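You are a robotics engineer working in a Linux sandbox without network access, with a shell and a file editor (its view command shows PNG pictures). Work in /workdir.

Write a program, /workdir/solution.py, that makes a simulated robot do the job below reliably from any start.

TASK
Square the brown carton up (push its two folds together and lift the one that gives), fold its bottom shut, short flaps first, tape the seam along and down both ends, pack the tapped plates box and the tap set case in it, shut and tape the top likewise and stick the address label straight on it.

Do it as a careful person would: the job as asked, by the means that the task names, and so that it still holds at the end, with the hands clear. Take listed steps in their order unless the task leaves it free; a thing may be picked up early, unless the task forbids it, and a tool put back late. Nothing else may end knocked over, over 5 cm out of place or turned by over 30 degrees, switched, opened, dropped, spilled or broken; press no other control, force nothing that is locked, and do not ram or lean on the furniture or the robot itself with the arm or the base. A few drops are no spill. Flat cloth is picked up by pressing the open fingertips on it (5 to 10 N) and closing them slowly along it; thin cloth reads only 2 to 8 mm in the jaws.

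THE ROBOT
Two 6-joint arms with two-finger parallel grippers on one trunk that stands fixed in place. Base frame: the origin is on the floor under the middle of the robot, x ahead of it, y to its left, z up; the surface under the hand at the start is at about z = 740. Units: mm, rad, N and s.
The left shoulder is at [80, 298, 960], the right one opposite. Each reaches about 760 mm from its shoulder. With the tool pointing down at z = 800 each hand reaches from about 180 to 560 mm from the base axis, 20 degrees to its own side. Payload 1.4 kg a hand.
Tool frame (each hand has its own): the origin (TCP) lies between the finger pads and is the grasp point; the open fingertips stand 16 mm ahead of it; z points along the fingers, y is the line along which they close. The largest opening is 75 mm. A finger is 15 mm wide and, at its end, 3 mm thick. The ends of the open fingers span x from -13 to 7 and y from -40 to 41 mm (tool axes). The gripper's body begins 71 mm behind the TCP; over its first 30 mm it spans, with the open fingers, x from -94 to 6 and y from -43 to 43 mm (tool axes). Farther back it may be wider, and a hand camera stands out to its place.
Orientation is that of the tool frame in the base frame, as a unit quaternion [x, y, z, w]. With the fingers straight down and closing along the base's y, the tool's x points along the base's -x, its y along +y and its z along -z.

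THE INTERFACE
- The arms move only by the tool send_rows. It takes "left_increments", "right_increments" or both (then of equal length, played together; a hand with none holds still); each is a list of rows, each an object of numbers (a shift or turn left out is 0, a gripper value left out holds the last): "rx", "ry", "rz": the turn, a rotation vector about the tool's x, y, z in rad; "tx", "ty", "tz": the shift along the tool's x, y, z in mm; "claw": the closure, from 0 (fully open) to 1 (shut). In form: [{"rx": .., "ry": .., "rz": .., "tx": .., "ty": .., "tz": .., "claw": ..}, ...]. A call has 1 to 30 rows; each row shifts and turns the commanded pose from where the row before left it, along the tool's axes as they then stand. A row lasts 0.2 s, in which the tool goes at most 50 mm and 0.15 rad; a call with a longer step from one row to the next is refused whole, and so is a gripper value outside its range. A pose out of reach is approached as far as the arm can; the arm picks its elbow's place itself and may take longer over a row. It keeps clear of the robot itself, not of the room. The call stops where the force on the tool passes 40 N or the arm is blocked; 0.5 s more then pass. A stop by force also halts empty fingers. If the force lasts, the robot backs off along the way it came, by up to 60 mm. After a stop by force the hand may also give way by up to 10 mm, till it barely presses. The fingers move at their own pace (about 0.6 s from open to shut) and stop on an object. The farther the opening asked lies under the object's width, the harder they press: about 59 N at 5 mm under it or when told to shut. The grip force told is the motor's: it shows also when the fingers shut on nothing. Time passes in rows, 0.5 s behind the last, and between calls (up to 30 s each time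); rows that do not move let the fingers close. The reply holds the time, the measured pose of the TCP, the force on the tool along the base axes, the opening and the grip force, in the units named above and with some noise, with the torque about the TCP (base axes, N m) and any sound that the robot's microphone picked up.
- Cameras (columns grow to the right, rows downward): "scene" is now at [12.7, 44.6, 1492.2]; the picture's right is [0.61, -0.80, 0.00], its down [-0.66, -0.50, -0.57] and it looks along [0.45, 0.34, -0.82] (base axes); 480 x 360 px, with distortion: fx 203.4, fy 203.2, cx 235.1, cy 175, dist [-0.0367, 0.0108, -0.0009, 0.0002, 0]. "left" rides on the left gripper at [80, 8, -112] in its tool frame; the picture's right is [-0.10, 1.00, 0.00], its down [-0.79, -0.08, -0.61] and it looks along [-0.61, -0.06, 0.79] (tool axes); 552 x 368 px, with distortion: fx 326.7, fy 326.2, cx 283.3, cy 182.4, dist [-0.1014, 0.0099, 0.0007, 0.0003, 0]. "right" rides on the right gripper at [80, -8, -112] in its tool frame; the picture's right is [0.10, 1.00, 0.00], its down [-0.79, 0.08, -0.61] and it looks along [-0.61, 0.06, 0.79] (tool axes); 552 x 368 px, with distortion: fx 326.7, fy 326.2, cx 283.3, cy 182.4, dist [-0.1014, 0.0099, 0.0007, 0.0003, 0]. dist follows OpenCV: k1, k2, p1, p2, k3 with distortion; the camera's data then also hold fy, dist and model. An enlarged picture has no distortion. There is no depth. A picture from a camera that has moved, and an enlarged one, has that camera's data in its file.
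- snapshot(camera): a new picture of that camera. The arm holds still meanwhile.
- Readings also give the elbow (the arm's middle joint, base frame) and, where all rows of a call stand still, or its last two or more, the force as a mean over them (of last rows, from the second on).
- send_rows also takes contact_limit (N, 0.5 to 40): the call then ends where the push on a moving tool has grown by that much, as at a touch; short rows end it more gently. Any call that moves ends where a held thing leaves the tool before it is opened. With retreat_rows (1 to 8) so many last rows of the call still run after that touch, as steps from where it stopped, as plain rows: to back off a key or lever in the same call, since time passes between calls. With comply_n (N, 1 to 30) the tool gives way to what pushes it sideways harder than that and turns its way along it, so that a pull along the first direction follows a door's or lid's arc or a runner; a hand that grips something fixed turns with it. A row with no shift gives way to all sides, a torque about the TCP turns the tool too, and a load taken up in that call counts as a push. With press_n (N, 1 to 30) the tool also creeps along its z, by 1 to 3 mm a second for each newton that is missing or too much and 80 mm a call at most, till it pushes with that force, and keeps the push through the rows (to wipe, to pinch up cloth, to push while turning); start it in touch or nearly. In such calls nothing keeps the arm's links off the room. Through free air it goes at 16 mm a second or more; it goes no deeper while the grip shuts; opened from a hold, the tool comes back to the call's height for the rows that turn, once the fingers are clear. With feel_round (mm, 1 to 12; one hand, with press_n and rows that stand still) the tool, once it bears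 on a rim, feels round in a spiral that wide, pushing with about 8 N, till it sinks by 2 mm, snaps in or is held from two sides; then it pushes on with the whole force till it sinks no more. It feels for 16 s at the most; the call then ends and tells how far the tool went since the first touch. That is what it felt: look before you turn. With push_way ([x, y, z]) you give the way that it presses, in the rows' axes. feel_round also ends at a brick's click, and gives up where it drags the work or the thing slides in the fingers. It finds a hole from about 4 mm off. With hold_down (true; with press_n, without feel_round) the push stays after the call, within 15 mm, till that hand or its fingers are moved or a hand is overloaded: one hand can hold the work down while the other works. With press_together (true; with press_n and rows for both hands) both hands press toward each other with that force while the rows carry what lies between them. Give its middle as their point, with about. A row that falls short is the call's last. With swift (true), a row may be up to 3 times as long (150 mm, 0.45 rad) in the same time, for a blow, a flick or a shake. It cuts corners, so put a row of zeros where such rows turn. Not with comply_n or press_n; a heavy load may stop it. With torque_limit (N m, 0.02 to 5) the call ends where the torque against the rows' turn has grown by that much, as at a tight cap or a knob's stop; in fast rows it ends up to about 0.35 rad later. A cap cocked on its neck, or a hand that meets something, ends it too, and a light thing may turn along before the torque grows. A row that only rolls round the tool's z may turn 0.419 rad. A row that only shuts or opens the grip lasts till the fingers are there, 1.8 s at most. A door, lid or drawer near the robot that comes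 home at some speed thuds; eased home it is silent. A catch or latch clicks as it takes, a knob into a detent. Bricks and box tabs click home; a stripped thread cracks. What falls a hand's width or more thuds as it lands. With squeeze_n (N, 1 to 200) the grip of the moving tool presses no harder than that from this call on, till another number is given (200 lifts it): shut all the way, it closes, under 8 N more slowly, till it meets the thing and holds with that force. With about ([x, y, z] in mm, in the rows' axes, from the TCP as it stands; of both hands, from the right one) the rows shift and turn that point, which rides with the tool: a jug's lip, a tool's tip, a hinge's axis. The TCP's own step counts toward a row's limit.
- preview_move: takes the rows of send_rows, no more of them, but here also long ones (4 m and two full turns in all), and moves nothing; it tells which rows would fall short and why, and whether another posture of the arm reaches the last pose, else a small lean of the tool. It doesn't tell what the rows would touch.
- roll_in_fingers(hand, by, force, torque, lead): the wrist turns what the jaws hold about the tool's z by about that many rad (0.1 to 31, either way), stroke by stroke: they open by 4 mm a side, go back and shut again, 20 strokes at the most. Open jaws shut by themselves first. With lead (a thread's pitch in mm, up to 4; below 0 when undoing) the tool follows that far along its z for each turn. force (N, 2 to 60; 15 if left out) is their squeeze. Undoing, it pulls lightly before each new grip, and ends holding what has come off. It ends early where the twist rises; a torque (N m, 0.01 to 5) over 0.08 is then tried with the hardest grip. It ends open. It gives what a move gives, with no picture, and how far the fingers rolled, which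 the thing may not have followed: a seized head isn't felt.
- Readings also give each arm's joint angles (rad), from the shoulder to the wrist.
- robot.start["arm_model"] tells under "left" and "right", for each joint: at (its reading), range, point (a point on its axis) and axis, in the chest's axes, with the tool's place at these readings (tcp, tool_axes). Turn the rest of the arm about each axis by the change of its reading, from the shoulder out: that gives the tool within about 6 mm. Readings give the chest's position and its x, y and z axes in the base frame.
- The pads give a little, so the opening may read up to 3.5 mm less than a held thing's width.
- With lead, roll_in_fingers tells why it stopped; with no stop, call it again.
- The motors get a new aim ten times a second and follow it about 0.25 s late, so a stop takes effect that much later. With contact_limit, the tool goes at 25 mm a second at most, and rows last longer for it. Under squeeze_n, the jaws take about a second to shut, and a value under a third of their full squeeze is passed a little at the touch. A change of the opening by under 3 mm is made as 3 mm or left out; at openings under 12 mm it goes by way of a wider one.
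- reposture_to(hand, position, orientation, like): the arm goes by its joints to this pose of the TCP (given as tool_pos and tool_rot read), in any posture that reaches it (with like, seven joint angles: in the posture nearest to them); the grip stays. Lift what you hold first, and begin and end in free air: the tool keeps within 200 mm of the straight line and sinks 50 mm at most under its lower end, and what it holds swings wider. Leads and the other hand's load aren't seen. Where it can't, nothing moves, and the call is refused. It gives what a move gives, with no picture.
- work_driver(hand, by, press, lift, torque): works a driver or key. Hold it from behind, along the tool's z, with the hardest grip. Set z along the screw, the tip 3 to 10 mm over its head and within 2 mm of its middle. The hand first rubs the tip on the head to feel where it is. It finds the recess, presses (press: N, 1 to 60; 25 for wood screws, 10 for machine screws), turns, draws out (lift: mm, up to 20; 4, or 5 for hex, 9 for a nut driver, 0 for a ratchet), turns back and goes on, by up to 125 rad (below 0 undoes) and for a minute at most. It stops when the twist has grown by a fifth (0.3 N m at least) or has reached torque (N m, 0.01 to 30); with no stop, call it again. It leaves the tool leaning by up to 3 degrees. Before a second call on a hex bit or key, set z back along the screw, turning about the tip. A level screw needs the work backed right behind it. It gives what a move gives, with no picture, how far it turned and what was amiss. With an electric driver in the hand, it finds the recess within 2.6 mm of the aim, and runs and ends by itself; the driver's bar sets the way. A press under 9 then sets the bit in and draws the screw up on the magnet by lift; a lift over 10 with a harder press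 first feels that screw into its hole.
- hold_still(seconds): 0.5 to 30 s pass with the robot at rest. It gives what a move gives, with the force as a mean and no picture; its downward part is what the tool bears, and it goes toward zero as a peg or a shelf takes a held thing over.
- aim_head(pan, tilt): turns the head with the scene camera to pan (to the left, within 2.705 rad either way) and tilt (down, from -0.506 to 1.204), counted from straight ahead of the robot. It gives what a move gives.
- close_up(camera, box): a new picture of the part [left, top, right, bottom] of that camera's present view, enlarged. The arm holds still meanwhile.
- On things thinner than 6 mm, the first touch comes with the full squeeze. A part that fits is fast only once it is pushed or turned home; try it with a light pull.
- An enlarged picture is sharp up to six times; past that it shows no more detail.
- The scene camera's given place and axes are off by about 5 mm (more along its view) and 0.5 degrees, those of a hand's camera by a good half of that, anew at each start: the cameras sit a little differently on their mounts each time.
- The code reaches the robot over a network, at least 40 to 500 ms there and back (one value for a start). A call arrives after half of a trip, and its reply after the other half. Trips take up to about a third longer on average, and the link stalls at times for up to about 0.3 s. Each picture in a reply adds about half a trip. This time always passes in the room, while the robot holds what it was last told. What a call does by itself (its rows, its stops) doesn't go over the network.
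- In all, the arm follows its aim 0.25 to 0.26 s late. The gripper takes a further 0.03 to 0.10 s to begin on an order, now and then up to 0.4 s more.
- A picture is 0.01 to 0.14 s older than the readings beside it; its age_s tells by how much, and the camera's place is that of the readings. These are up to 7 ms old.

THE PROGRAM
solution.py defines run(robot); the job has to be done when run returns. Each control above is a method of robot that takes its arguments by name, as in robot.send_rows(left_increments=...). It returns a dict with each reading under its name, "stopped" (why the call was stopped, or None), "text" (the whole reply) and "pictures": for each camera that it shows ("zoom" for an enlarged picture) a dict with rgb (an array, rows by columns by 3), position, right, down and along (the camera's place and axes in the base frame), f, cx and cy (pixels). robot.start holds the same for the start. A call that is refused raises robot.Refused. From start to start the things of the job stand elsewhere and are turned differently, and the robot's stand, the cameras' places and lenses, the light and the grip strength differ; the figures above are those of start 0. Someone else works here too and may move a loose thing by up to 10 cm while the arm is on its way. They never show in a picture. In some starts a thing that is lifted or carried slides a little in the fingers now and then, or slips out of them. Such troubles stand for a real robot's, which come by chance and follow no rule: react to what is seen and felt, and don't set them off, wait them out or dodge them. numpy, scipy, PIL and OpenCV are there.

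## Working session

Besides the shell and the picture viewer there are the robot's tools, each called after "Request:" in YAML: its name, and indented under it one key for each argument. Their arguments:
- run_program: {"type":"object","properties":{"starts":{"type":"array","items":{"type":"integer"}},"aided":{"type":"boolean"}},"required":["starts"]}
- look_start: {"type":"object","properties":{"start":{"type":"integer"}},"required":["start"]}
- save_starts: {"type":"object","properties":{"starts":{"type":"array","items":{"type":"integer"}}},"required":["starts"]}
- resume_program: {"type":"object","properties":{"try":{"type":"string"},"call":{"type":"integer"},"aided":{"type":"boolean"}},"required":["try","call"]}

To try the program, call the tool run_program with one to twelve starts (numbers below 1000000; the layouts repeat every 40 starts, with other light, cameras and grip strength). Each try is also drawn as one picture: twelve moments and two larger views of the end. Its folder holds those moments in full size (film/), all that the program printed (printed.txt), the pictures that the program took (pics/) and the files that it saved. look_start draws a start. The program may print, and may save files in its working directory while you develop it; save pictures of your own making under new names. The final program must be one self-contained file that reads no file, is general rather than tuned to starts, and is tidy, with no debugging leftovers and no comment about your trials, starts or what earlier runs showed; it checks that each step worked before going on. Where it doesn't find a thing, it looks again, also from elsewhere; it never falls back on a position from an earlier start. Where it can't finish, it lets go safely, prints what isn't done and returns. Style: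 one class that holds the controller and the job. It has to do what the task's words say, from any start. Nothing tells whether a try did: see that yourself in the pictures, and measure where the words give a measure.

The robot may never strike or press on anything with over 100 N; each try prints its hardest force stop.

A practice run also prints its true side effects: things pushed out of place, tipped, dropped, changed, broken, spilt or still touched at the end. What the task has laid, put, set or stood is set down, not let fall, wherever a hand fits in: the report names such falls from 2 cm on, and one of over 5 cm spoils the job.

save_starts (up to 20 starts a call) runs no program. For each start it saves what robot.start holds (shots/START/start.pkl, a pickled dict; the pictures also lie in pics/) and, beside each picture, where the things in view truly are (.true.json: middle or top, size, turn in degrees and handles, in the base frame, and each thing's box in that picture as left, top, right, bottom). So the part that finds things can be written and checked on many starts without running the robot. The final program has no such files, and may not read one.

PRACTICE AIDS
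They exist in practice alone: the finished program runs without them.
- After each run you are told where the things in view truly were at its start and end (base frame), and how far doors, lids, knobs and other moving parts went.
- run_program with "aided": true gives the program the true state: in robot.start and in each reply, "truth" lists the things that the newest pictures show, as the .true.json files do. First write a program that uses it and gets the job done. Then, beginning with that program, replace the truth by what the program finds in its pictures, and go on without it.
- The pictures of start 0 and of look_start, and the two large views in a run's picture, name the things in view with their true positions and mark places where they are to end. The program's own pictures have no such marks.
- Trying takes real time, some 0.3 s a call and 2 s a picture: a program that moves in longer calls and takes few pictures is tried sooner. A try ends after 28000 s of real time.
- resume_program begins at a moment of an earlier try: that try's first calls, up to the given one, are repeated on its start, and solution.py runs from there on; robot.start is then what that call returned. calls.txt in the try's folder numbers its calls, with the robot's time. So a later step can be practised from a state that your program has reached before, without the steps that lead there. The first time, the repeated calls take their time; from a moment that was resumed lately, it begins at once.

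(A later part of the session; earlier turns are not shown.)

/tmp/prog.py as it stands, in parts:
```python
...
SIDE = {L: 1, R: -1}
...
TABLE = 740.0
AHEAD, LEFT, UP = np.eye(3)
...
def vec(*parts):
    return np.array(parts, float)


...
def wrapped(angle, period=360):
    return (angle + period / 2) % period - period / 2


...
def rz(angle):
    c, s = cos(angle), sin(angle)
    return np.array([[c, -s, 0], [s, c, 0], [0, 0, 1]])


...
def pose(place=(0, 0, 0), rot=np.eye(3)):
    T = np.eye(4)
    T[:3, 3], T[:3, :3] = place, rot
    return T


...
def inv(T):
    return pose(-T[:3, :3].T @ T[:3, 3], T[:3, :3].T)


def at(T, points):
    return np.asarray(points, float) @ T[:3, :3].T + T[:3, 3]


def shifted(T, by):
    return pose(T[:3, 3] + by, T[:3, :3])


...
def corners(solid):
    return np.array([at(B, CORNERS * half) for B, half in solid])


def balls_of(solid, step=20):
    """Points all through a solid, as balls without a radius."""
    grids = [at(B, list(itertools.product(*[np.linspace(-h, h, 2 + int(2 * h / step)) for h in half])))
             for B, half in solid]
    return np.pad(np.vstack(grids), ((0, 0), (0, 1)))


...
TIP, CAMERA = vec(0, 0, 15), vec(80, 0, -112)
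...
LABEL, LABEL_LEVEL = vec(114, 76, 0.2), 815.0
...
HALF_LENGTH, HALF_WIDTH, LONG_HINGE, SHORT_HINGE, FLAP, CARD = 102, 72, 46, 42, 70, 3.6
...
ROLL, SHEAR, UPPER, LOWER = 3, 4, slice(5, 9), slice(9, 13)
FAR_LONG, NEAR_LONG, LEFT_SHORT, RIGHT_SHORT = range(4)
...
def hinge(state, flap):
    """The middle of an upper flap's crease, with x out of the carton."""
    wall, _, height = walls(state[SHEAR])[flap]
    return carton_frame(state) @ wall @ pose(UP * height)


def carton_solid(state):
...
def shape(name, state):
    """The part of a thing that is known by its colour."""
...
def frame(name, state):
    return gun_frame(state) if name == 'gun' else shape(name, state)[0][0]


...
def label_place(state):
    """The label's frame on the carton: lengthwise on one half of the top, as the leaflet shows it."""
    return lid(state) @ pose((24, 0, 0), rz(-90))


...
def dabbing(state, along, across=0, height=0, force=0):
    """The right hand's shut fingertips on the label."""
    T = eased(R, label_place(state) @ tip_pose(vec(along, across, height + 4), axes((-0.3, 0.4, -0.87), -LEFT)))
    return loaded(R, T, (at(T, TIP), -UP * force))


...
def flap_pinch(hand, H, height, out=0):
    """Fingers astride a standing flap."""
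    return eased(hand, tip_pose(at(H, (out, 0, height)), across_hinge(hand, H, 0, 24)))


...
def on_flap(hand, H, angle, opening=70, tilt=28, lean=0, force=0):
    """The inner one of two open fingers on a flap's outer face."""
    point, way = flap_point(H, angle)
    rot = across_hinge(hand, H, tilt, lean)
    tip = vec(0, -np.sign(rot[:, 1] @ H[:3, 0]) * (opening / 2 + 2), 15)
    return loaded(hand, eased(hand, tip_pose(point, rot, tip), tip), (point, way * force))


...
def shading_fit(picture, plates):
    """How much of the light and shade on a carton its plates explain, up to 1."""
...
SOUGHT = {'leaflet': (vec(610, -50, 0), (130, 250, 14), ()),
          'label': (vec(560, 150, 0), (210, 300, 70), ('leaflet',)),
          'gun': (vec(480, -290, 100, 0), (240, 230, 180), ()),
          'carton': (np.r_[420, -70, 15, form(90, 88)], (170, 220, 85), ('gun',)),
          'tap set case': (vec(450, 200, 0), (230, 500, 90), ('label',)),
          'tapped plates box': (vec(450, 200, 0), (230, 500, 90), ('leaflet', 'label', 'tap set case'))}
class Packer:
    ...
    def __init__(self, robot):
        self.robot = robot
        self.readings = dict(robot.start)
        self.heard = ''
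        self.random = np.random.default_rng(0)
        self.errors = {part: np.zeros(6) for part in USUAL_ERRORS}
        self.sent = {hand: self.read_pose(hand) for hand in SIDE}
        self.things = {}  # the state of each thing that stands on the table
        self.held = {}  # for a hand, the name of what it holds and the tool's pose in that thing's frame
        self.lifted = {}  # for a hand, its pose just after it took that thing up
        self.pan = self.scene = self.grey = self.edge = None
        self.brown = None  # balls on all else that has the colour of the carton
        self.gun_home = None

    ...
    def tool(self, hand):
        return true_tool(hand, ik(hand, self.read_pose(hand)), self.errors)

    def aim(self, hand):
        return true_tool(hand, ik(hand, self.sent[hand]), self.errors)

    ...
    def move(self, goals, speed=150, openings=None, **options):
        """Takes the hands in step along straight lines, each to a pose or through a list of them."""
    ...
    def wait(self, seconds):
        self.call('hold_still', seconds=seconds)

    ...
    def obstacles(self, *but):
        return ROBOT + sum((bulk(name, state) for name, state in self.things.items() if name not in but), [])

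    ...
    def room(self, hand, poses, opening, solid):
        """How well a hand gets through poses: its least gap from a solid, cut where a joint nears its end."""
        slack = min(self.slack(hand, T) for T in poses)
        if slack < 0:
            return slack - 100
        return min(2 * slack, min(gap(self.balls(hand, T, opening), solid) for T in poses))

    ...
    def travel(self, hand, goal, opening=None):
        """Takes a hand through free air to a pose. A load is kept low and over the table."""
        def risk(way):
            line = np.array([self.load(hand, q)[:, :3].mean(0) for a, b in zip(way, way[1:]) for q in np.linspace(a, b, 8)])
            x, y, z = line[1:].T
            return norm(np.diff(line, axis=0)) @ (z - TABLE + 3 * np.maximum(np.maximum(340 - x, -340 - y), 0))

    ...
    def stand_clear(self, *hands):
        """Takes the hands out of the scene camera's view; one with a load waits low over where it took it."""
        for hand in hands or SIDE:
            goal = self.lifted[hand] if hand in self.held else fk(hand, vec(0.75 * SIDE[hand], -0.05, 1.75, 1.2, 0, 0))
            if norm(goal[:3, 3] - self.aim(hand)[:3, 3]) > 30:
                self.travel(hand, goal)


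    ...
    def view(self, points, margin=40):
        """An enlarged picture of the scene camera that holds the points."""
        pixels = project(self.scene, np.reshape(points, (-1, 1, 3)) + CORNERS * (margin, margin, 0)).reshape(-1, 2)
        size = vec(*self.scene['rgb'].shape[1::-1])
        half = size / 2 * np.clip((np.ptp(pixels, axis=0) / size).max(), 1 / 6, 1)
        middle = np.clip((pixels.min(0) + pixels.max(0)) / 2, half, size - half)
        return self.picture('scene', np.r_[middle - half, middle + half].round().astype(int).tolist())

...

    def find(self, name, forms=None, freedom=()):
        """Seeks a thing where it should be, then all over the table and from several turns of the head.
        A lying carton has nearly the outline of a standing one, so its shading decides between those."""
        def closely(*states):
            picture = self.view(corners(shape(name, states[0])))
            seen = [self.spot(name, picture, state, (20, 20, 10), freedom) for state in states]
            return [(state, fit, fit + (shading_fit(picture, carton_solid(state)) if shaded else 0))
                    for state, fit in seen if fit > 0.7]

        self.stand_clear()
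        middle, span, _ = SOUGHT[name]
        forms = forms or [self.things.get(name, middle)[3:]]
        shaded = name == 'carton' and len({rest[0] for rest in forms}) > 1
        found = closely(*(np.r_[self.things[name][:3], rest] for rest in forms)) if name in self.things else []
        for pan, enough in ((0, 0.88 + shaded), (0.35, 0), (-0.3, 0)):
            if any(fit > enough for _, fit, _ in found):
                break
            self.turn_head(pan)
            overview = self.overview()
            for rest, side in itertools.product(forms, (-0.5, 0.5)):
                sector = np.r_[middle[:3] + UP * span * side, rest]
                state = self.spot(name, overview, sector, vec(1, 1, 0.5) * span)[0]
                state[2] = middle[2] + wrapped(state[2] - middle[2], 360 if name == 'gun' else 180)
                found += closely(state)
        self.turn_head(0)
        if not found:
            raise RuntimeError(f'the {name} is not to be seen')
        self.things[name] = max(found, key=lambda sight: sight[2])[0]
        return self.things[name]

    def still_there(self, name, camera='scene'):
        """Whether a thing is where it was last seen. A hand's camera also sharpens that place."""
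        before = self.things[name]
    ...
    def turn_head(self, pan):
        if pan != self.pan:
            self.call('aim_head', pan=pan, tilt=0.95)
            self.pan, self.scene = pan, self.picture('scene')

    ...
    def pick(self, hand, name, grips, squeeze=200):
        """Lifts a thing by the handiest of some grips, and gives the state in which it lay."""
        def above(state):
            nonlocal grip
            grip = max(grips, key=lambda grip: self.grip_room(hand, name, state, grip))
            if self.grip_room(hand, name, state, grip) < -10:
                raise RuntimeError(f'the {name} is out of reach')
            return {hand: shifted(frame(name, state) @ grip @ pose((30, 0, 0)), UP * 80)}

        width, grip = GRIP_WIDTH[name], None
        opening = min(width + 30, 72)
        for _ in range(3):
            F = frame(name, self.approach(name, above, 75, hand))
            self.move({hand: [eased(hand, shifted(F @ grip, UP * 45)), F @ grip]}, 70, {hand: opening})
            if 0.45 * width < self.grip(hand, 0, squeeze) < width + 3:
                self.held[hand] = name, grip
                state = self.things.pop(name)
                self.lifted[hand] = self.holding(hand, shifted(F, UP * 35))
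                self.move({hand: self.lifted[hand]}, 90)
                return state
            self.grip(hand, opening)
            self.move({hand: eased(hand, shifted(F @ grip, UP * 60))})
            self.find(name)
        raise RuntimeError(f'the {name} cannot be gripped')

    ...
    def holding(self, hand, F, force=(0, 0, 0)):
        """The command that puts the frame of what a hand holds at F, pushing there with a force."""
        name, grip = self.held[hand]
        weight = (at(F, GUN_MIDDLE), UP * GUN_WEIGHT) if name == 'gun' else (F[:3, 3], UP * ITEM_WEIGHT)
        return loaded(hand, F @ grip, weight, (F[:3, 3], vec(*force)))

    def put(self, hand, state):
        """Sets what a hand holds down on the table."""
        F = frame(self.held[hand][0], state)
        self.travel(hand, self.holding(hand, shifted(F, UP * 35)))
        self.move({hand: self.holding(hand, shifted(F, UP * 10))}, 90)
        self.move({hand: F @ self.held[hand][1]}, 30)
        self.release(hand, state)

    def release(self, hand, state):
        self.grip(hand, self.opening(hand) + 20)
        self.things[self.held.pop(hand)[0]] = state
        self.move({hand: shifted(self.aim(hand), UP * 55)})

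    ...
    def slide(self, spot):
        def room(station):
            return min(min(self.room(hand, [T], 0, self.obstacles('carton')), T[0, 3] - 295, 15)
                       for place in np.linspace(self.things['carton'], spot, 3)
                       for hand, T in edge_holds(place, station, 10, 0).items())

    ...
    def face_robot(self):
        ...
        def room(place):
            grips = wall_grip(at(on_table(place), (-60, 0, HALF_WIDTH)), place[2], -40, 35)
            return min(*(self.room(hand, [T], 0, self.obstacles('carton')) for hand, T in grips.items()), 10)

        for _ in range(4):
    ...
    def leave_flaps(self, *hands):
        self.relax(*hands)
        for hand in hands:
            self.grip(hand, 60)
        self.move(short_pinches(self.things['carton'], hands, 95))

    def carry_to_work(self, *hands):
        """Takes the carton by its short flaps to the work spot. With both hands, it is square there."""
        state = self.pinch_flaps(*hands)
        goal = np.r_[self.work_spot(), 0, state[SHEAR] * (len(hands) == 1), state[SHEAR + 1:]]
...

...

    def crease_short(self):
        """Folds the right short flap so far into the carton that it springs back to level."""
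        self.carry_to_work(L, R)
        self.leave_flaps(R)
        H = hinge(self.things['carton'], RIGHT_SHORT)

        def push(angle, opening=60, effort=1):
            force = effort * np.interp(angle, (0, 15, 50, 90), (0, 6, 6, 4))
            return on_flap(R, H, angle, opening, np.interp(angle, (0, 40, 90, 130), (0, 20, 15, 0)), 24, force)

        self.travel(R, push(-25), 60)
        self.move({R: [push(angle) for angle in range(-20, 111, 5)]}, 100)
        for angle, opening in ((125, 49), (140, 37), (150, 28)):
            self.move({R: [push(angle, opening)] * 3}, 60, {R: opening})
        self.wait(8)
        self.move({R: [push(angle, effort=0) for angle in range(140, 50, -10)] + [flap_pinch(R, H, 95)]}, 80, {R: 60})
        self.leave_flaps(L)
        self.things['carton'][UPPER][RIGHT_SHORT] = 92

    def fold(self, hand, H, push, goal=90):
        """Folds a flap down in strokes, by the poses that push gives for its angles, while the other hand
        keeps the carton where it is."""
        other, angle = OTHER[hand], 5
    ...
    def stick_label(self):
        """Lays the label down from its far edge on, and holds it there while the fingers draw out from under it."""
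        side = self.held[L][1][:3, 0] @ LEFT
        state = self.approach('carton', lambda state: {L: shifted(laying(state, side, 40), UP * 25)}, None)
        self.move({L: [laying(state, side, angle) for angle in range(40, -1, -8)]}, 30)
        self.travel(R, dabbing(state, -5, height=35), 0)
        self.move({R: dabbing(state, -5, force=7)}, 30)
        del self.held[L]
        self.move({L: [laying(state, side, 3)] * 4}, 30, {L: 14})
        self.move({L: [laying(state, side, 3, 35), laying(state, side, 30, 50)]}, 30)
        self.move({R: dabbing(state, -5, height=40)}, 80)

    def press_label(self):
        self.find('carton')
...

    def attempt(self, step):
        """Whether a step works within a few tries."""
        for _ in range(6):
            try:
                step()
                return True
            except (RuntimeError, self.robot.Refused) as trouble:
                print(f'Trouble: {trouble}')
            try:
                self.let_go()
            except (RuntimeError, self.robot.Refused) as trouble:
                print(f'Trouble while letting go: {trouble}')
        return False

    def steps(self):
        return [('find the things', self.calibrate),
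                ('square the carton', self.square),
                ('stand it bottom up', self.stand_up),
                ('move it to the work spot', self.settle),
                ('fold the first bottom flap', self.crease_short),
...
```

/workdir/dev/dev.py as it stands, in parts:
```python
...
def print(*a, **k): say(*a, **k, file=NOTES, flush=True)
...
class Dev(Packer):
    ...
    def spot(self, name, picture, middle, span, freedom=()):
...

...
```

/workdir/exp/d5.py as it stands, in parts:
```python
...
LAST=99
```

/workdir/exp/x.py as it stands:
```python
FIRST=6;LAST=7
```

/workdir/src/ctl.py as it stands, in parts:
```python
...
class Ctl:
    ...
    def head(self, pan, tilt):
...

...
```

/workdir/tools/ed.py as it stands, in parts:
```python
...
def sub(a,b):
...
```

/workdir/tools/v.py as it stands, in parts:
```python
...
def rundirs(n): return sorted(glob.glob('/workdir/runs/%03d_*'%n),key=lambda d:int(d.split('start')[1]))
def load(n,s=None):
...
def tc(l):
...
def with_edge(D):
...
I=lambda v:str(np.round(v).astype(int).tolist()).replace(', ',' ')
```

View /workdir/view/a.png

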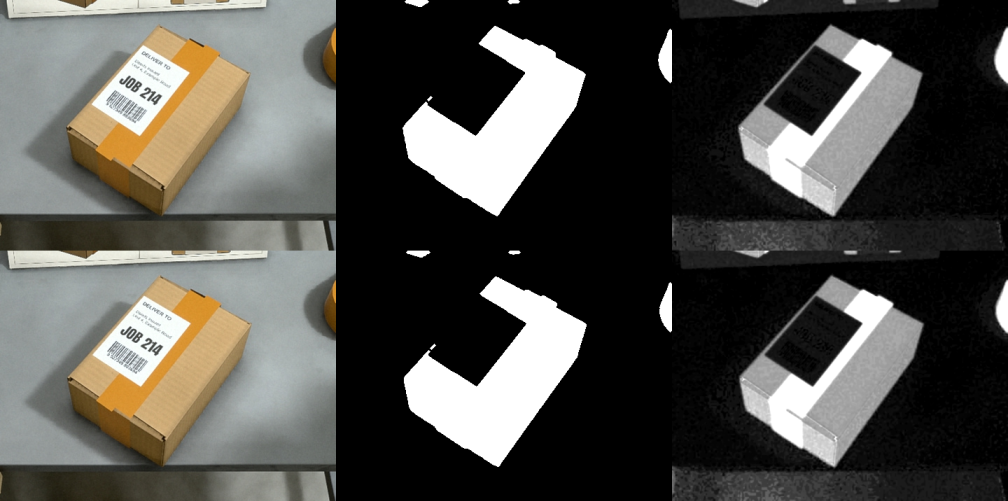

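```bash
cd /workdir && sed -i 's/self\.brown/self.misleading/g' prog/*.py && sed -i 's/p\.brown/p.misleading/g' dev/dev.py tools/v.py && python3 - <<'E'
exec(open('tools/ed.py').read())
sub("# balls on all else that has the colour of the carton","# balls on what would mislead a search for the carton by its colour")
put('''
    def find(self, name, forms=None, freedom=()):
        """Seeks a thing where it should be, then all over the table and from several turns of the head.
        A lying carton has nearly the outline of a standing one, so its shading decides between those."""
        def closely(states, favour=0):
            picture = self.view(corners(shape(name, states[0])))
            seen = [self.spot(name, picture, state, (20, 20, 10), freedom) for state in states]
            return [(state, fit, fit + favour + (shading_fit(picture, carton_solid(state)) if shaded else 0))
                    for state, fit in seen if fit > 0.7]

        self.stand_clear()
        middle, span, _ = SOUGHT[name]
        forms = forms or [self.things.get(name, middle)[3:]]
        shaded = name == 'carton' and len({rest[0] for rest in forms}) > 1
        found = closely([np.r_[self.things[name][:3], rest] for rest in forms], 0.05) if name in self.things else []
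        for pan, enough in ((0, 0.88 + shaded), (0.35, 0), (-0.3, 0)):
            if any(fit > enough for _, fit, _ in found):
                break
            self.turn_head(pan)
            overview = self.overview()
            for rest in forms:
                seen = [self.spot(name, overview, np.r_[middle[:3] + UP * span * sector, rest], vec(1, 1, 0.25) * span)
                        for sector in (-0.75, -0.25, 0.25, 0.75)]
                for state, _ in sorted(seen, key=lambda pair: -pair[1])[:2]:
                    state[2] = middle[2] + wrapped(state[2] - middle[2], 360 if name == 'gun' else 180)
                    found += closely([state])
        self.turn_head(0)
        if not found:
            raise RuntimeError(f'the {name} is not to be seen')
        self.things[name] = max(found, key=lambda sight: sight[2])[0]
        return self.things[name]
''')
sub('''        self.move({R: dabbing(state, -5, height=40)}, 80)
''','''        self.move({R: dabbing(state, -5, height=40)}, 80)
        self.misleading = np.r_[self.misleading, balls_of([(label_place(state), LABEL / 2 + (5, 5, 0))], 5)]
''')
sub('pose((24, 0, 0), rz(-90))','pose((23, 0, 0), rz(-90))')
sub("self.lifted[hand] = self.holding(hand, shifted(F, UP * 35))","self.lifted[hand] = self.holding(hand, shifted(F, UP * 42))")
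put('''
    def put(self, hand, state):
        """Sets what a hand holds down on the table. If it has slid in the fingers, it is felt to get there early."""
        name, grip = self.held[hand]
        F = frame(name, state)
        self.travel(hand, self.holding(hand, shifted(F, UP * 40)))
        for T in [self.holding(hand, shifted(F, UP * height)) for height in (30, 20, 10)] + [F @ grip]:
            if self.readings[hand + '_wrist_force'][2] < 10:
                self.move({hand: T}, 40)
        self.release(hand, state)
''')
put('''
    def attempt(self, step):
        """Whether a step works within a few tries. After each that fails, the hands let go."""
        def works(action):
            try:
                action()
                return True
            except (RuntimeError, self.robot.Refused) as trouble:
                print(f'Trouble: {trouble}')
                return False

        for _ in range(6):
            if works(step):
                return True
            for _ in range(3):
                if works(self.let_go):
                    break
        return False
''')
sub("T[0, 3] - 295, 15)","T[0, 3] - self.edge - 5, 15)")
sub("np.maximum(340 - x, -340 - y)","np.maximum(self.edge + 50 - x, -340 - y)")
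sub("""            return min(*(self.room(hand, [T], 0, self.obstacles('carton')) for hand, T in grips.items()), 10)""",
"""            return min(*(self.room(hand, [T], 0, self.obstacles('carton')) for hand, T in grips.items()),
                       place[0] - self.edge - 35, 10)""")
E
python3 - <<'E'
exec(open('tools/v.py').read())
# free-air z force with a load, and crease check
for d in rundirs(87)+rundirs(90):
    D=load(d);p=with_edge(D)
    fz=[round(l[h+'_wrist_force'][2]) for i,l in enumerate(D['log']) if l['control']=='send_rows' and l['who'][-2]=='put' and D['log'][i+1]['who'][-2]=='put' for h in SIDE if l[h+'_opening']<60]
    o=[]
    for key in (5,12):
        if key not in D['saved']: continue
        q=[q for q in D['pics'] if q['n']>D['saved'][key][0]][0];p.things=q['things']
        r=[]
        for a in (92,65,40,10):
            st=q['things']['carton'].copy();st[8]=a;s,f=p.spot('carton',q,st,(20,20,10));r.append('%.2f/%.2f'%(f,shading_fit(q,carton_solid(s))))
        o+=r+['|']
    print(d[-2:],min(fz),max(fz),*o)
E
```

```text
49 -5 22 0.97/0.63 0.97/0.44 0.97/0.43 0.89/0.50 | 0.96/0.32 0.96/0.22 0.96/0.22 0.84/0.26 |
55 -5 10 0.99/0.65 0.99/0.51 0.99/0.52 0.89/0.52 | 0.98/0.27 0.98/0.19 0.98/0.21 0.86/0.25 |
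56 -5 11 0.96/0.64 0.96/0.51 0.96/0.51 0.90/0.55 | 0.97/0.37 0.97/0.30 0.97/0.30 0.85/0.34 |
57 -5 6 0.96/0.63 0.96/0.47 0.96/0.47 0.84/0.55 | 0.96/0.30 0.96/0.21 0.96/0.21 0.83/0.26 |
58 -5 6 0.97/0.68 0.97/0.58 0.97/0.59 0.87/0.59 | 0.98/0.38 0.97/0.31 0.98/0.31 0.85/0.37 |
59 -4 6 0.97/0.54 0.97/0.46 0.97/0.46 0.87/0.54 | 0.94/0.31 0.94/0.21 0.94/0.22 0.82/0.27 |
20 -5 -2 0.86/0.68 0.87/0.67 0.87/0.66 0.93/0.58 |
21 -6 1 0.97/0.70 0.97/0.55 0.97/0.55 0.88/0.58 | 0.95/0.40 0.95/0.30 0.95/0.30 0.83/0.35 |
22 -5 1 0.97/0.70 0.97/0.56 0.97/0.56 0.86/0.59 | 0.98/0.40 0.98/0.29 0.97/0.30 0.85/0.36 |
23 -6 1 0.98/0.62 0.98/0.49 0.98/0.49 0.90/0.54 | 0.96/0.31 0.96/0.24 0.96/0.23 0.85/0.34 |
24 -6 31 0.97/0.60 0.97/0.44 0.97/0.43 0.86/0.51 | 0.96/0.27 0.96/0.15 0.96/0.17 0.82/0.22 |
25 -6 0
```

```bash
cd /workdir && python3 - <<'E'
exec(open('tools/ed.py').read())
sub("for height in (30, 20, 10)] + [F @ grip]:","for height in (32, 24, 16, 8)] + [F @ grip]:")
sub("_wrist_force'][2] < 10:","_wrist_force'][2] < 14:")
put('''
    def crease_short(self):
        """Folds the right short flap so far into the carton that it springs back to level."""
        def push(angle, opening=60, force=0):
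            return on_flap(R, H, angle, opening, np.interp(angle, (0, 40, 90, 130), (0, 20, 15, 0)), 24, force)

        self.carry_to_work(L, R)
        self.leave_flaps(R)
        H, hold = hinge(self.things['carton'], RIGHT_SHORT), self.aim(L)
        self.travel(R, push(-25), 60)
        self.fold(R, H, push, 85)
        self.move({R: [push(angle, force=4) for angle in range(95, 111, 5)], L: hold}, 100)
        for angle, opening in ((125, 49), (140, 37), (150, 28)):
            self.move({R: [push(angle, opening, 4)] * 3}, 60, {R: opening})
        self.wait(8)
        span = (at(self.tool(R), TIP) - at(self.tool(L), TIP)) @ H[:3, 0]
        self.move({R: [push(angle) for angle in range(140, 50, -10)] + [flap_pinch(R, H, 95)]}, 80, {R: 60})
        self.leave_flaps(L)
        if span > 2 * HALF_LENGTH + 15:
            raise RuntimeError('the finger has slid off the short flap')
        self.things['carton'][UPPER][RIGHT_SHORT] = 92
''')
E
python3 - <<'E'
exec(open('tools/v.py').read())
for d in rundirs(87)+rundirs(90):
    D=load(d)
    print(d[-2:],[round((at(l['tool'][R],TIP)-at(l['tool'][L],TIP))@(rz(57)@-LEFT)-204) for l in D['log'] if l['who'][-2:]==['crease_short','wait']],end=' ')
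E
echo "FIRST=4;LAST=6" > exp/x.py; ./build -r 090_start20 4 exp/d5.py exp/x.py
```

```text
49 [-7, -3] 55 [-7, -1] 56 [-6, -5] 57 [-4, 1] 58 [-8, -8] 59 [-7, -4] 20 [33] 21 [-4, -4] 22 [-8, -4] 23 [-7, -7] 24 [-7, 0] 25 [] resume 090_start20 246
```

Request:
resume_program:
  try: "090_start20"
  call: 246
  aided: true

```text
start 20: the program ran to its end; ended at 616 s after 68 calls; force stops 0; side effects: none; picture: runs/091_start20/film.png
truly, at the start (base frame, mm): brown carton middle [452.0, -61.0, 742.0], turned -113.0 degrees; tapped plates box middle [380.0, 313.0, 762.0], turned -20.0 degrees; brown carton inside top [416.0, -46.0, 813.0], turned -113.0 degrees; tap set case middle [488.0, 256.0, 754.0], turned 99.0 degrees; address label middle [650.0, 207.0, 815.0], turned -67.0 degrees; brown carton back bottom flap middle [322.0, -158.0, 751.0], turned to 0.0 degrees (shut 90.0, open 0.0); brown carton front bottom flap middle [377.0, -29.0, 742.0], turned to 0.0 degrees (shut 90.0, open 0.0); brown carton left bottom flap middle [393.0, -3.0, 748.0], turned to 0.0 degrees (shut 90.0, open 0.0); brown carton back wall middle [397.0, -190.0, 751.0], turned to 178.0 degrees (shut 90.0, open 0.0); brown carton left wall middle [464.0, -34.0, 748.0], turned to 2.0 degrees (shut 90.0, open 0.0); brown carton left top flap middle [535.0, -64.0, 748.0], turned to 0.0 degrees (shut 90.0, open 0.0); brown carton back top flap middle [472.0, -222.0, 751.0], turned to 0.0 degrees (shut 90.0, open 0.0); brown carton front top flap middle [527.0, -93.0, 742.0], turned to 0.0 degrees (shut 90.0, open 0.0); label feeder middle [674.0, 217.0, 777.0], turned -67.0 degrees; red tape gun middle [471.0, -386.0, 769.0], turned 14.0 degrees
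truly, at the end (base frame, mm): brown carton middle [364.0, -105.0, 856.0], turned -33.0 degrees; tapped plates box middle [370.0, 378.0, 762.0], turned 0.0 degrees; brown carton inside top [403.0, -45.0, 896.0], turned -33.0 degrees; tap set case middle [368.0, 496.0, 754.0], turned -1.0 degrees; address label middle [650.0, 207.0, 815.0], turned -67.0 degrees
truly, parts that move: brown carton back bottom flap turns from 90 (shut) to 0 (open) degrees: 0 at the start, 0 to 90 on the way, 52.4 at the end; brown carton front bottom flap turns from 90 (shut) to 0 (open) degrees: 0 at the start, 0 to 90 on the way, 50.7 at the end; brown carton left bottom flap turns from 90 (shut) to 0 (open) degrees: 0 at the start, -2.1 to 99.8 on the way, 87.8 at the end; brown carton back wall turns from 90 (shut) to 0 (open) degrees: 178 at the start, 45 to 178 on the way, 91.4 at the end; brown carton left wall turns from 90 (shut) to 0 (open) degrees: 2 at the start, 2 to 135 on the way, 88.6 at the end; brown carton left top flap turns from 90 (shut) to 0 (open) degrees: 0 at the start, 0 to 0 on the way, 0 at the end; brown carton back top flap turns from 90 (shut) to 0 (open) degrees: 0 at the start, -0.2 to 4.8 on the way, 1.9 at the end; brown carton front top flap turns from 90 (shut) to 0 (open) degrees: 0 at the start, -0.4 to 12.2 on the way, 1.9 at the end
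DONE []
```

```bash
cd /workdir && cat runs/091*/notes.txt; cat >> tools/v.py <<'E'
def folds(D,who='crease_short',most=40):
    n=0
    for i,l in enumerate(D['log']):
        if who in l['who'] and l['control'] in('send_rows','hold_still') and ('fold' in l['who'] or l['who'][-2]==who):
            T={t['name'].replace('brown carton ',''):t for t in l.get('truth') or []};M=rz(57);F=pose((405,-35,TABLE),M)
            print(i+1+D['offset'],l['who'][-3][:4],*['%s%s d%s'%(h[0],I(at(inv(F)@l['tool'][h],TIP)),I((at(D['log'][min(i+1,len(D['log'])-1)]['aim'][h],TIP)-at(l['tool'][h],TIP))@M)) for h in SIDE],[round(t['now']) for k,t in T.items() if 'flap' in k and t['now']>3],tc(l)[:20]);n+=1
            if n>=most: break
E
python3 - <<'E'
exec(open('tools/v.py').read())
folds(load(91))
E
```

```text
key 5 #274 [406. -40. 856.] yaw 57 tilt 90 wall [89.3] [1, 0, -1, 92] 
key 6 #309 [404.  -45.5 856. ] yaw 57 tilt 90 wall [88.6] [51, 52, 88, 92] 
calls 68 pics 5 cpu 2
258 logg l[1 102 183] d[-1 0 0] r[0 -159 208] d[0 0 -1] [] [404.  -39.5 857.5] 
259 fold l[1 102 183] d[-1 0 0] r[1 -134 210] d[0 4 0] [] [403.5 -39.  857.5] 
260 fold l[2 106 182] d[-2 -4 1] r[3 -119 204] d[-3 9 0] [7] [400.5 -34.5 856.5] 
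261 fold l[2 111 182] d[-3 -14 2] r[3 -106 194] d[-6 13 2] [14] [394.5 -30.5 856. ] 
262 fold l[0 110 183] d[-2 -22 3] r[3 -98 189] d[-8 16 1] [27] [394.  -32.5 857. ] 
263 fold l[2 109 183] d[-3 -29 4] r[1 -88 178] d[-10 14 1] [50] [395.  -34.  856.5] 
264 fold l[2 101 184] d[-4 -28 4] r[-2 -84 164] d[-8 11 1] [77] [400.5 -40.  857. ] 
265 fold l[1 93 183] d[-4 -19 4] r[-3 -81 156] d[-4 5 0] [88] [408.5 -46.  857. ] 
266 logg l[0 96 183] d[0 7 0] r[-4 -90 133] d[1 -9 2] [116] [408.5 -45.  856.5] 
267 logg l[0 95 183] d[0 7 0] r[-3 -94 127] d[0 -7 2] [130] [409.5 -45.  856.5] 
268 logg l[0 95 183] d[0 7 0] r[-2 -98 122] d[1 -7 1] [143] [409.5 -45.  856.5] 
269 logg l[1 95 183] d[-1 7 0] r[-1 -101 118] d[1 -8 2] [152] [409.5 -44.5 856.5] 
270 logg l[1 95 183] d[-1 7 0] r[-1 -101 118] d[1 -8 2] [152] [409.5 -44.5 856.5] 
271 logg l[1 99 182] d[-1 3 1] r[0 -102 250] d[0 0 3] [92] [406.  -40.5 857. ] 
```

```bash
cd /workdir && ./build exp/d5.py
```

```text
(no output)
```

Request:
run_program:
  starts: [24,25,26,27,28,29]
  aided: true

```text
start 24: the program ran to its end; ended at 861 s after 532 calls; force stops 6, the hardest at 46 N; side effects: none; picture: runs/092_start24/film.png
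truly, at the start (base frame, mm): brown carton middle [426.0, 21.0, 742.0], turned -85.0 degrees; tapped plates box middle [397.0, 213.0, 762.0], turned -55.0 degrees; brown carton inside top [387.0, 17.0, 813.0], turned -85.0 degrees; tap set case middle [535.0, 334.0, 754.0], turned 124.0 degrees; address label middle [676.0, 302.0, 815.0], turned -67.0 degrees; brown carton front bottom flap middle [345.0, 14.0, 742.0], turned to 0.0 degrees (shut 90.0, open 0.0); brown carton left bottom flap middle [346.0, 44.0, 748.0], turned to 0.0 degrees (shut 90.0, open 0.0); brown carton back bottom flap middle [357.0, -126.0, 751.0], turned to 0.0 degrees (shut 90.0, open 0.0); brown carton left wall middle [423.0, 51.0, 748.0], turned to 2.0 degrees (shut 90.0, open 0.0); brown carton back wall middle [438.0, -118.0, 751.0], turned to 178.0 degrees (shut 90.0, open 0.0); thick washer middle [263.0, 501.0, 774.0], turned 0.0 degrees; brown carton left top flap middle [501.0, 58.0, 748.0], turned to 0.0 degrees (shut 90.0, open 0.0); brown carton front top flap middle [507.0, 28.0, 742.0], turned to 0.0 degrees (shut 90.0, open 0.0); brown carton back top flap middle [519.0, -111.0, 751.0], turned to 0.0 degrees (shut 90.0, open 0.0); knurled thumb nut middle [263.0, 558.0, 773.0], turned 0.0 degrees; jig parts board middle [233.0, 615.0, 759.0], turned 0.0 degrees
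truly, at the end (base frame, mm): brown carton middle [440.0, -176.0, 856.0], turned -92.0 degrees; tapped plates box middle [374.0, 342.0, 762.0], turned 1.0 degrees; brown carton inside top [512.0, -179.0, 895.0], turned -92.0 degrees; tap set case middle [535.0, 334.0, 754.0], turned 124.0 degrees; address label middle [676.0, 302.0, 815.0], turned -67.0 degrees
truly, parts that move: brown carton front bottom flap turns from 90 (shut) to 0 (open) degrees: 0 at the start, 0 to 12.5 on the way, 0.3 at the end; brown carton left bottom flap turns from 90 (shut) to 0 (open) degrees: 0 at the start, -2.2 to 109.6 on the way, 63.1 at the end; brown carton back bottom flap turns from 90 (shut) to 0 (open) degrees: 0 at the start, -1.2 to 8.8 on the way, 1.1 at the end; brown carton left wall turns from 90 (shut) to 0 (open) degrees: 2 at the start, 2 to 135 on the way, 91 at the end; brown carton back wall turns from 90 (shut) to 0 (open) degrees: 178 at the start, 45 to 178 on the way, 89 at the end; brown carton left top flap turns from 90 (shut) to 0 (open) degrees: 0 at the start, 0 to 2.2 on the way, 1.2 at the end; brown carton front top flap turns from 90 (shut) to 0 (open) degrees: 0 at the start, -26.1 to 4.2 on the way, -10.7 at the end; brown carton back top flap turns from 90 (shut) to 0 (open) degrees: 0 at the start, 0 to 20.1 on the way, 8.7 at the end
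FAILED fold the other bottom flaps ['6#303 stopped in row 1 (right hand): the force on t', '6#336 stopped in row 1 (right hand): the force on t', '6#383 stopped in row 1 (right hand): the force on t', '6#432 stopped in row 1 (right hand): the force on t', '6#481 stopped in row 1 (right hand): the force on t', '6#517 stopped in row 1 (right hand): the force on t']

start 25: the program ran to its end; ended at 1314 s after 673 calls; force stops 0; side effects: none; picture: runs/092_start25/film.png
truly, at the start (base frame, mm): brown carton middle [496.0, -64.0, 742.0], turned -78.0 degrees; tapped plates box middle [435.0, 148.0, 762.0], turned 23.0 degrees; brown carton inside top [457.0, -72.0, 813.0], turned -78.0 degrees; tap set case middle [572.0, 143.0, 754.0], turned 63.0 degrees; address label middle [674.0, 214.0, 815.0], turned -92.0 degrees; brown carton left bottom flap middle [414.0, -50.0, 748.0], turned to 0.0 degrees (shut 90.0, open 0.0); brown carton front bottom flap middle [416.0, -80.0, 742.0], turned to 0.0 degrees (shut 90.0, open 0.0); brown carton left wall middle [490.0, -34.0, 748.0], turned to 2.0 degrees (shut 90.0, open 0.0); brown carton back bottom flap middle [444.0, -217.0, 751.0], turned to 0.0 degrees (shut 90.0, open 0.0); brown carton back wall middle [524.0, -201.0, 751.0], turned to 178.0 degrees (shut 90.0, open 0.0); thick washer middle [263.0, 451.0, 774.0], turned 0.0 degrees; brown carton left top flap middle [566.0, -19.0, 748.0], turned to 0.0 degrees (shut 90.0, open 0.0); brown carton front top flap middle [576.0, -48.0, 742.0], turned to 0.0 degrees (shut 90.0, open 0.0); brown carton back top flap middle [604.0, -185.0, 751.0], turned to 0.0 degrees (shut 90.0, open 0.0); label feeder middle [700.0, 213.0,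 777.0], turned -92.0 degrees; jig parts board middle [233.0, 565.0, 759.0], turned 0.0 degrees
truly, at the end (base frame, mm): brown carton middle [443.0, 13.0, 787.0], turned -37.0 degrees; tapped plates box middle [366.0, -55.0, 769.0], turned -34.0 degrees; address label middle [415.0, -23.0, 835.0], turned -126.0 degrees
truly, parts that move: brown carton left bottom flap turns from 90 (shut) to 0 (open) degrees: 0 at the start, -1.7 to 100.7 on the way, 89.7 at the end; brown carton front bottom flap turns from 90 (shut) to 0 (open) degrees: 0 at the start, 0 to 90.4 on the way, 90 at the end; brown carton left wall turns from 90 (shut) to 0 (open) degrees: 2 at the start, 2 to 135 on the way, 87.3 at the end; brown carton back bottom flap turns from 90 (shut) to 0 (open) degrees: 0 at the start, 0 to 90.4 on the way, 90 at the end; brown carton back wall turns from 90 (shut) to 0 (open) degrees: 178 at the start, 45 to 178 on the way, 92.7 at the end; brown carton left top flap turns from 90 (shut) to 0 (open) degrees: 0 at the start, -0.7 to 97.8 on the way, 90 at the end; brown carton front top flap turns from 90 (shut) to 0 (open) degrees: 0 at the start, -0.8 to 90.4 on the way, 90.3 at the end; brown carton back top flap turns from 90 (shut) to 0 (open) degrees: 0 at the start, -0.4 to 90.4 on the way, 90.3 at the end
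DONE []

start 26: the program ran to its end; ended at 1430 s after 663 calls; force stops 0; side effects: none; picture: runs/092_start26/film.png
truly, at the start (base frame, mm): brown carton middle [483.0, -60.0, 742.0], turned -91.0 degrees; tapped plates box middle [348.0, 145.0, 762.0], turned 64.0 degrees; brown carton inside top [443.0, -59.0, 813.0], turned -91.0 degrees; tap set case middle [500.0, 261.0, 754.0], turned 3.0 degrees; address label middle [622.0, 190.0, 815.0], turned -90.0 degrees; brown carton left bottom flap middle [406.0, -29.0, 748.0], turned to 0.0 degrees (shut 90.0, open 0.0); brown carton front bottom flap middle [401.0, -59.0, 742.0], turned to 0.0 degrees (shut 90.0, open 0.0); brown carton back bottom flap middle [400.0, -199.0, 751.0], turned to 0.0 degrees (shut 90.0, open 0.0); brown carton left wall middle [483.0, -30.0, 748.0], turned to 2.0 degrees (shut 90.0, open 0.0); brown carton back wall middle [481.0, -200.0, 751.0], turned to 178.0 degrees (shut 90.0, open 0.0); label feeder middle [648.0, 190.0, 777.0], turned -90.0 degrees; brown carton left top flap middle [561.0, -31.0, 748.0], turned to 0.0 degrees (shut 90.0, open 0.0); brown carton front top flap middle [564.0, -61.0, 742.0], turned to 0.0 degrees (shut 90.0, open 0.0); brown carton back top flap middle [562.0, -201.0, 751.0], turned to 0.0 degrees (shut 90.0, open 0.0); jig parts board middle [183.0, 565.0, 759.0], turned 0.0 degrees
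truly, at the end (base frame, mm): brown carton middle [455.0, 23.0, 787.0], turned -35.0 degrees; tapped plates box middle [380.0, -50.0, 769.0], turned 146.0 degrees; address label middle [430.0, -14.0, 835.0], turned -125.0 degrees
truly, parts that move: brown carton left bottom flap turns from 90 (shut) to 0 (open) degrees: 0 at the start, -1.2 to 101.3 on the way, 89.7 at the end; brown carton front bottom flap turns from 90 (shut) to 0 (open) degrees: 0 at the start, 0 to 90.4 on the way, 90 at the end; brown carton back bottom flap turns from 90 (shut) to 0 (open) degrees: 0 at the start, 0 to 90.4 on the way, 90 at the end; brown carton left wall turns from 90 (shut) to 0 (open) degrees: 2 at the start, 2 to 135 on the way, 88.1 at the end; brown carton back wall turns from 90 (shut) to 0 (open) degrees: 178 at the start, 45 to 178 on the way, 91.9 at the end; brown carton left top flap turns from 90 (shut) to 0 (open) degrees: 0 at the start, 0 to 97.9 on the way, 90 at the end; brown carton front top flap turns from 90 (shut) to 0 (open) degrees: 0 at the start, -1.1 to 90.4 on the way, 90.3 at the end; brown carton back top flap turns from 90 (shut) to 0 (open) degrees: 0 at the start, -1.1 to 90.4 on the way, 90.3 at the end
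DONE []

start 27: the program ran to its end; ended at 1370 s after 659 calls; force stops 0; side effects: none; picture: runs/092_start27/film.png
truly, at the start (base frame, mm): brown carton middle [393.0, 29.0, 742.0], turned -82.0 degrees; tapped plates box middle [382.0, 244.0, 762.0], turned 88.0 degrees; brown carton inside top [354.0, 24.0, 813.0], turned -82.0 degrees; tap set case middle [536.0, 288.0, 754.0], turned 84.0 degrees; address label middle [640.0, 290.0, 815.0], turned -104.0 degrees; brown carton front bottom flap middle [312.0, 18.0, 742.0], turned to 0.0 degrees (shut 90.0, open 0.0); brown carton left bottom flap middle [312.0, 48.0, 748.0], turned to 0.0 degrees (shut 90.0, open 0.0); brown carton back bottom flap middle [332.0, -120.0, 751.0], turned to 0.0 degrees (shut 90.0, open 0.0); brown carton left wall middle [389.0, 59.0, 748.0], turned to 2.0 degrees (shut 90.0, open 0.0); brown carton back wall middle [412.0, -109.0, 751.0], turned to 178.0 degrees (shut 90.0, open 0.0); brown carton left top flap middle [466.0, 70.0, 748.0], turned to 0.0 degrees (shut 90.0, open 0.0); brown carton front top flap middle [474.0, 40.0, 742.0], turned to 0.0 degrees (shut 90.0, open 0.0); brown carton back top flap middle [493.0, -98.0, 751.0], turned to 0.0 degrees (shut 90.0, open 0.0); thick washer middle [213.0, 551.0, 774.0], turned 0.0 degrees; knurled thumb nut middle [213.0, 608.0, 773.0], turned 0.0 degrees; red tape gun middle [513.0, -330.0, 769.0], turned 11.0 degrees
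truly, at the end (base frame, mm): brown carton middle [452.0, 20.0, 787.0], turned -37.0 degrees; tapped plates box middle [375.0, -49.0, 769.0], turned 146.0 degrees; address label middle [426.0, -20.0, 835.0], turned -126.0 degrees
truly, parts that move: brown carton front bottom flap turns from 90 (shut) to 0 (open) degrees: 0 at the start, 0 to 90.4 on the way, 90 at the end; brown carton left bottom flap turns from 90 (shut) to 0 (open) degrees: 0 at the start, -1.5 to 101.4 on the way, 89.7 at the end; brown carton back bottom flap turns from 90 (shut) to 0 (open) degrees: 0 at the start, -0.2 to 90.4 on the way, 90 at the end; brown carton left wall turns from 90 (shut) to 0 (open) degrees: 2 at the start, 2 to 135 on the way, 87.3 at the end; brown carton back wall turns from 90 (shut) to 0 (open) degrees: 178 at the start, 45 to 178 on the way, 92.7 at the end; brown carton left top flap turns from 90 (shut) to 0 (open) degrees: 0 at the start, -0.2 to 97.9 on the way, 90 at the end; brown carton front top flap turns from 90 (shut) to 0 (open) degrees: 0 at the start, -1.5 to 90.4 on the way, 90.3 at the end; brown carton back top flap turns from 90 (shut) to 0 (open) degrees: 0 at the start, -1 to 90.4 on the way, 90.2 at the end
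DONE []

start 28: the program ran to its end; ended at 1505 s after 708 calls; force stops 0; side effects: none; picture: runs/092_start28/film.png
truly, at the start (base frame, mm): brown carton middle [389.0, -7.0, 742.0], turned -94.0 degrees; tapped plates box middle [379.0, 233.0, 762.0], turned 95.0 degrees; brown carton inside top [349.0, -4.0, 813.0], turned -94.0 degrees; tap set case middle [517.0, 210.0, 754.0], turned -99.0 degrees; address label middle [647.0, 280.0, 815.0], turned -90.0 degrees; brown carton back bottom flap middle [298.0, -141.0, 751.0], turned to 0.0 degrees (shut 90.0, open 0.0); brown carton back wall middle [379.0, -147.0, 751.0], turned to 178.0 degrees (shut 90.0, open 0.0); brown carton front bottom flap middle [307.0, -1.0, 742.0], turned to 0.0 degrees (shut 90.0, open 0.0); brown carton left bottom flap middle [313.0, 28.0, 748.0], turned to 0.0 degrees (shut 90.0, open 0.0); brown carton left wall middle [391.0, 23.0, 748.0], turned to 2.0 degrees (shut 90.0, open 0.0); brown carton back top flap middle [460.0, -152.0, 751.0], turned to 0.0 degrees (shut 90.0, open 0.0); brown carton front top flap middle [470.0, -13.0, 742.0], turned to 0.0 degrees (shut 90.0, open 0.0); brown carton left top flap middle [468.0, 18.0, 748.0], turned to 0.0 degrees (shut 90.0, open 0.0); label feeder middle [673.0, 280.0, 777.0], turned -90.0 degrees; leaflet middle [695.0, -34.0, 873.0], turned -87.0 degrees; red tape gun middle [501.0, -370.0, 769.0], turned 4.0 degrees
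truly, at the end (base frame, mm): brown carton middle [442.0, 22.0, 787.0], turned -35.0 degrees; tapped plates box middle [372.0, -47.0, 769.0], turned -34.0 degrees; address label middle [418.0, -15.0, 835.0], turned -125.0 degrees
truly, parts that move: brown carton back bottom flap turns from 90 (shut) to 0 (open) degrees: 0 at the start, 0 to 90.3 on the way, 90 at the end; brown carton back wall turns from 90 (shut) to 0 (open) degrees: 178 at the start, 45 to 178 on the way, 92.7 at the end; brown carton front bottom flap turns from 90 (shut) to 0 (open) degrees: 0 at the start, 0 to 90.4 on the way, 90 at the end; brown carton left bottom flap turns from 90 (shut) to 0 (open) degrees: 0 at the start, -2 to 99.7 on the way, 89.7 at the end; brown carton left wall turns from 90 (shut) to 0 (open) degrees: 2 at the start, 2 to 135 on the way, 87.3 at the end; brown carton back top flap turns from 90 (shut) to 0 (open) degrees: 0 at the start, -1.7 to 90.4 on the way, 90.3 at the end; brown carton front top flap turns from 90 (shut) to 0 (open) degrees: 0 at the start, -1.6 to 90.4 on the way, 90.3 at the end; brown carton left top flap turns from 90 (shut) to 0 (open) degrees: 0 at the start, 0 to 97 on the way, 90 at the end
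DONE []

start 29: the program ran to its end; ended at 937 s after 523 calls; force stops 6, the hardest at 45 N; side effects: none; picture: runs/092_start29/film.png
truly, at the start (base frame, mm): tapped plates box middle [445.0, 120.0, 762.0], turned -26.0 degrees; brown carton inside top [456.0, -81.0, 813.0], turned -105.0 degrees; tap set case middle [450.0, 320.0, 754.0], turned -38.0 degrees; address label middle [619.0, 197.0, 815.0], turned -75.0 degrees; brown carton front bottom flap middle [415.0, -70.0, 742.0], turned to 0.0 degrees (shut 90.0, open 0.0); brown carton back bottom flap middle [379.0, -205.0, 751.0], turned to 0.0 degrees (shut 90.0, open 0.0); brown carton left bottom flap middle [427.0, -42.0, 748.0], turned to 0.0 degrees (shut 90.0, open 0.0); brown carton right bottom flap middle [375.0, -236.0, 744.0], turned to -0.0 degrees (shut 90.0, open 0.0); brown carton left wall middle [502.0, -62.0, 748.0], turned to 2.0 degrees (shut 90.0, open 0.0); brown carton back wall middle [458.0, -227.0, 751.0], turned to 178.0 degrees (shut 90.0, open 0.0); thick washer middle [213.0, 451.0, 774.0], turned 0.0 degrees; brown carton left top flap middle [577.0, -83.0, 748.0], turned to 0.0 degrees (shut 90.0, open 0.0); brown carton front top flap middle [572.0, -113.0, 742.0], turned to 0.0 degrees (shut 90.0, open 0.0); brown carton back top flap middle [536.0, -248.0, 751.0], turned to 0.0 degrees (shut 90.0, open 0.0); knurled thumb nut middle [213.0, 508.0, 773.0], turned 0.0 degrees; label feeder middle [644.0, 203.0, 777.0], turned -75.0 degrees
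truly, at the end (base frame, mm): brown carton middle [374.0, -50.0, 856.0], turned -29.0 degrees; tapped plates box middle [362.0, 461.0, 762.0], turned 1.0 degrees; brown carton inside top [409.0, 12.0, 896.0], turned -29.0 degrees; tap set case middle [450.0, 320.0, 754.0], turned -38.0 degrees; address label middle [619.0, 197.0, 815.0], turned -75.0 degrees
truly, parts that move: brown carton front bottom flap turns from 90 (shut) to 0 (open) degrees: 0 at the start, 0 to 9.2 on the way, 0.9 at the end; brown carton back bottom flap turns from 90 (shut) to 0 (open) degrees: 0 at the start, -1.2 to 3.2 on the way, 0.9 at the end; brown carton left bottom flap turns from 90 (shut) to 0 (open) degrees: 0 at the start, -5 to 102.3 on the way, 60.1 at the end; brown carton right bottom flap turns from 90 (shut) to 0 (open) degrees: -0 at the start, -0.5 to 94.4 on the way, 55.6 at the end; brown carton left wall turns from 90 (shut) to 0 (open) degrees: 2 at the start, 2 to 135 on the way, 87.3 at the end; brown carton back wall turns from 90 (shut) to 0 (open) degrees: 178 at the start, 45 to 178 on the way, 92.7 at the end; brown carton left top flap turns from 90 (shut) to 0 (open) degrees: 0 at the start, 0 to 1.7 on the way, 1.5 at the end; brown carton front top flap turns from 90 (shut) to 0 (open) degrees: 0 at the start, -22.2 to 0.9 on the way, -7.7 at the end
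FAILED fold the other bottom flaps ['6#298 stopped in row 1 (right hand): the force on t', '6#333 stopped in row 1 (right hand): the force on t', '6#383 stopped in row 1 (right hand): the force on t', '6#420 stopped in row 1 (right hand): the force on t', '6#470 stopped in row 1 (right hand): the force on t', '6#507 stopped in row 1 (right hand): the force on t']
```

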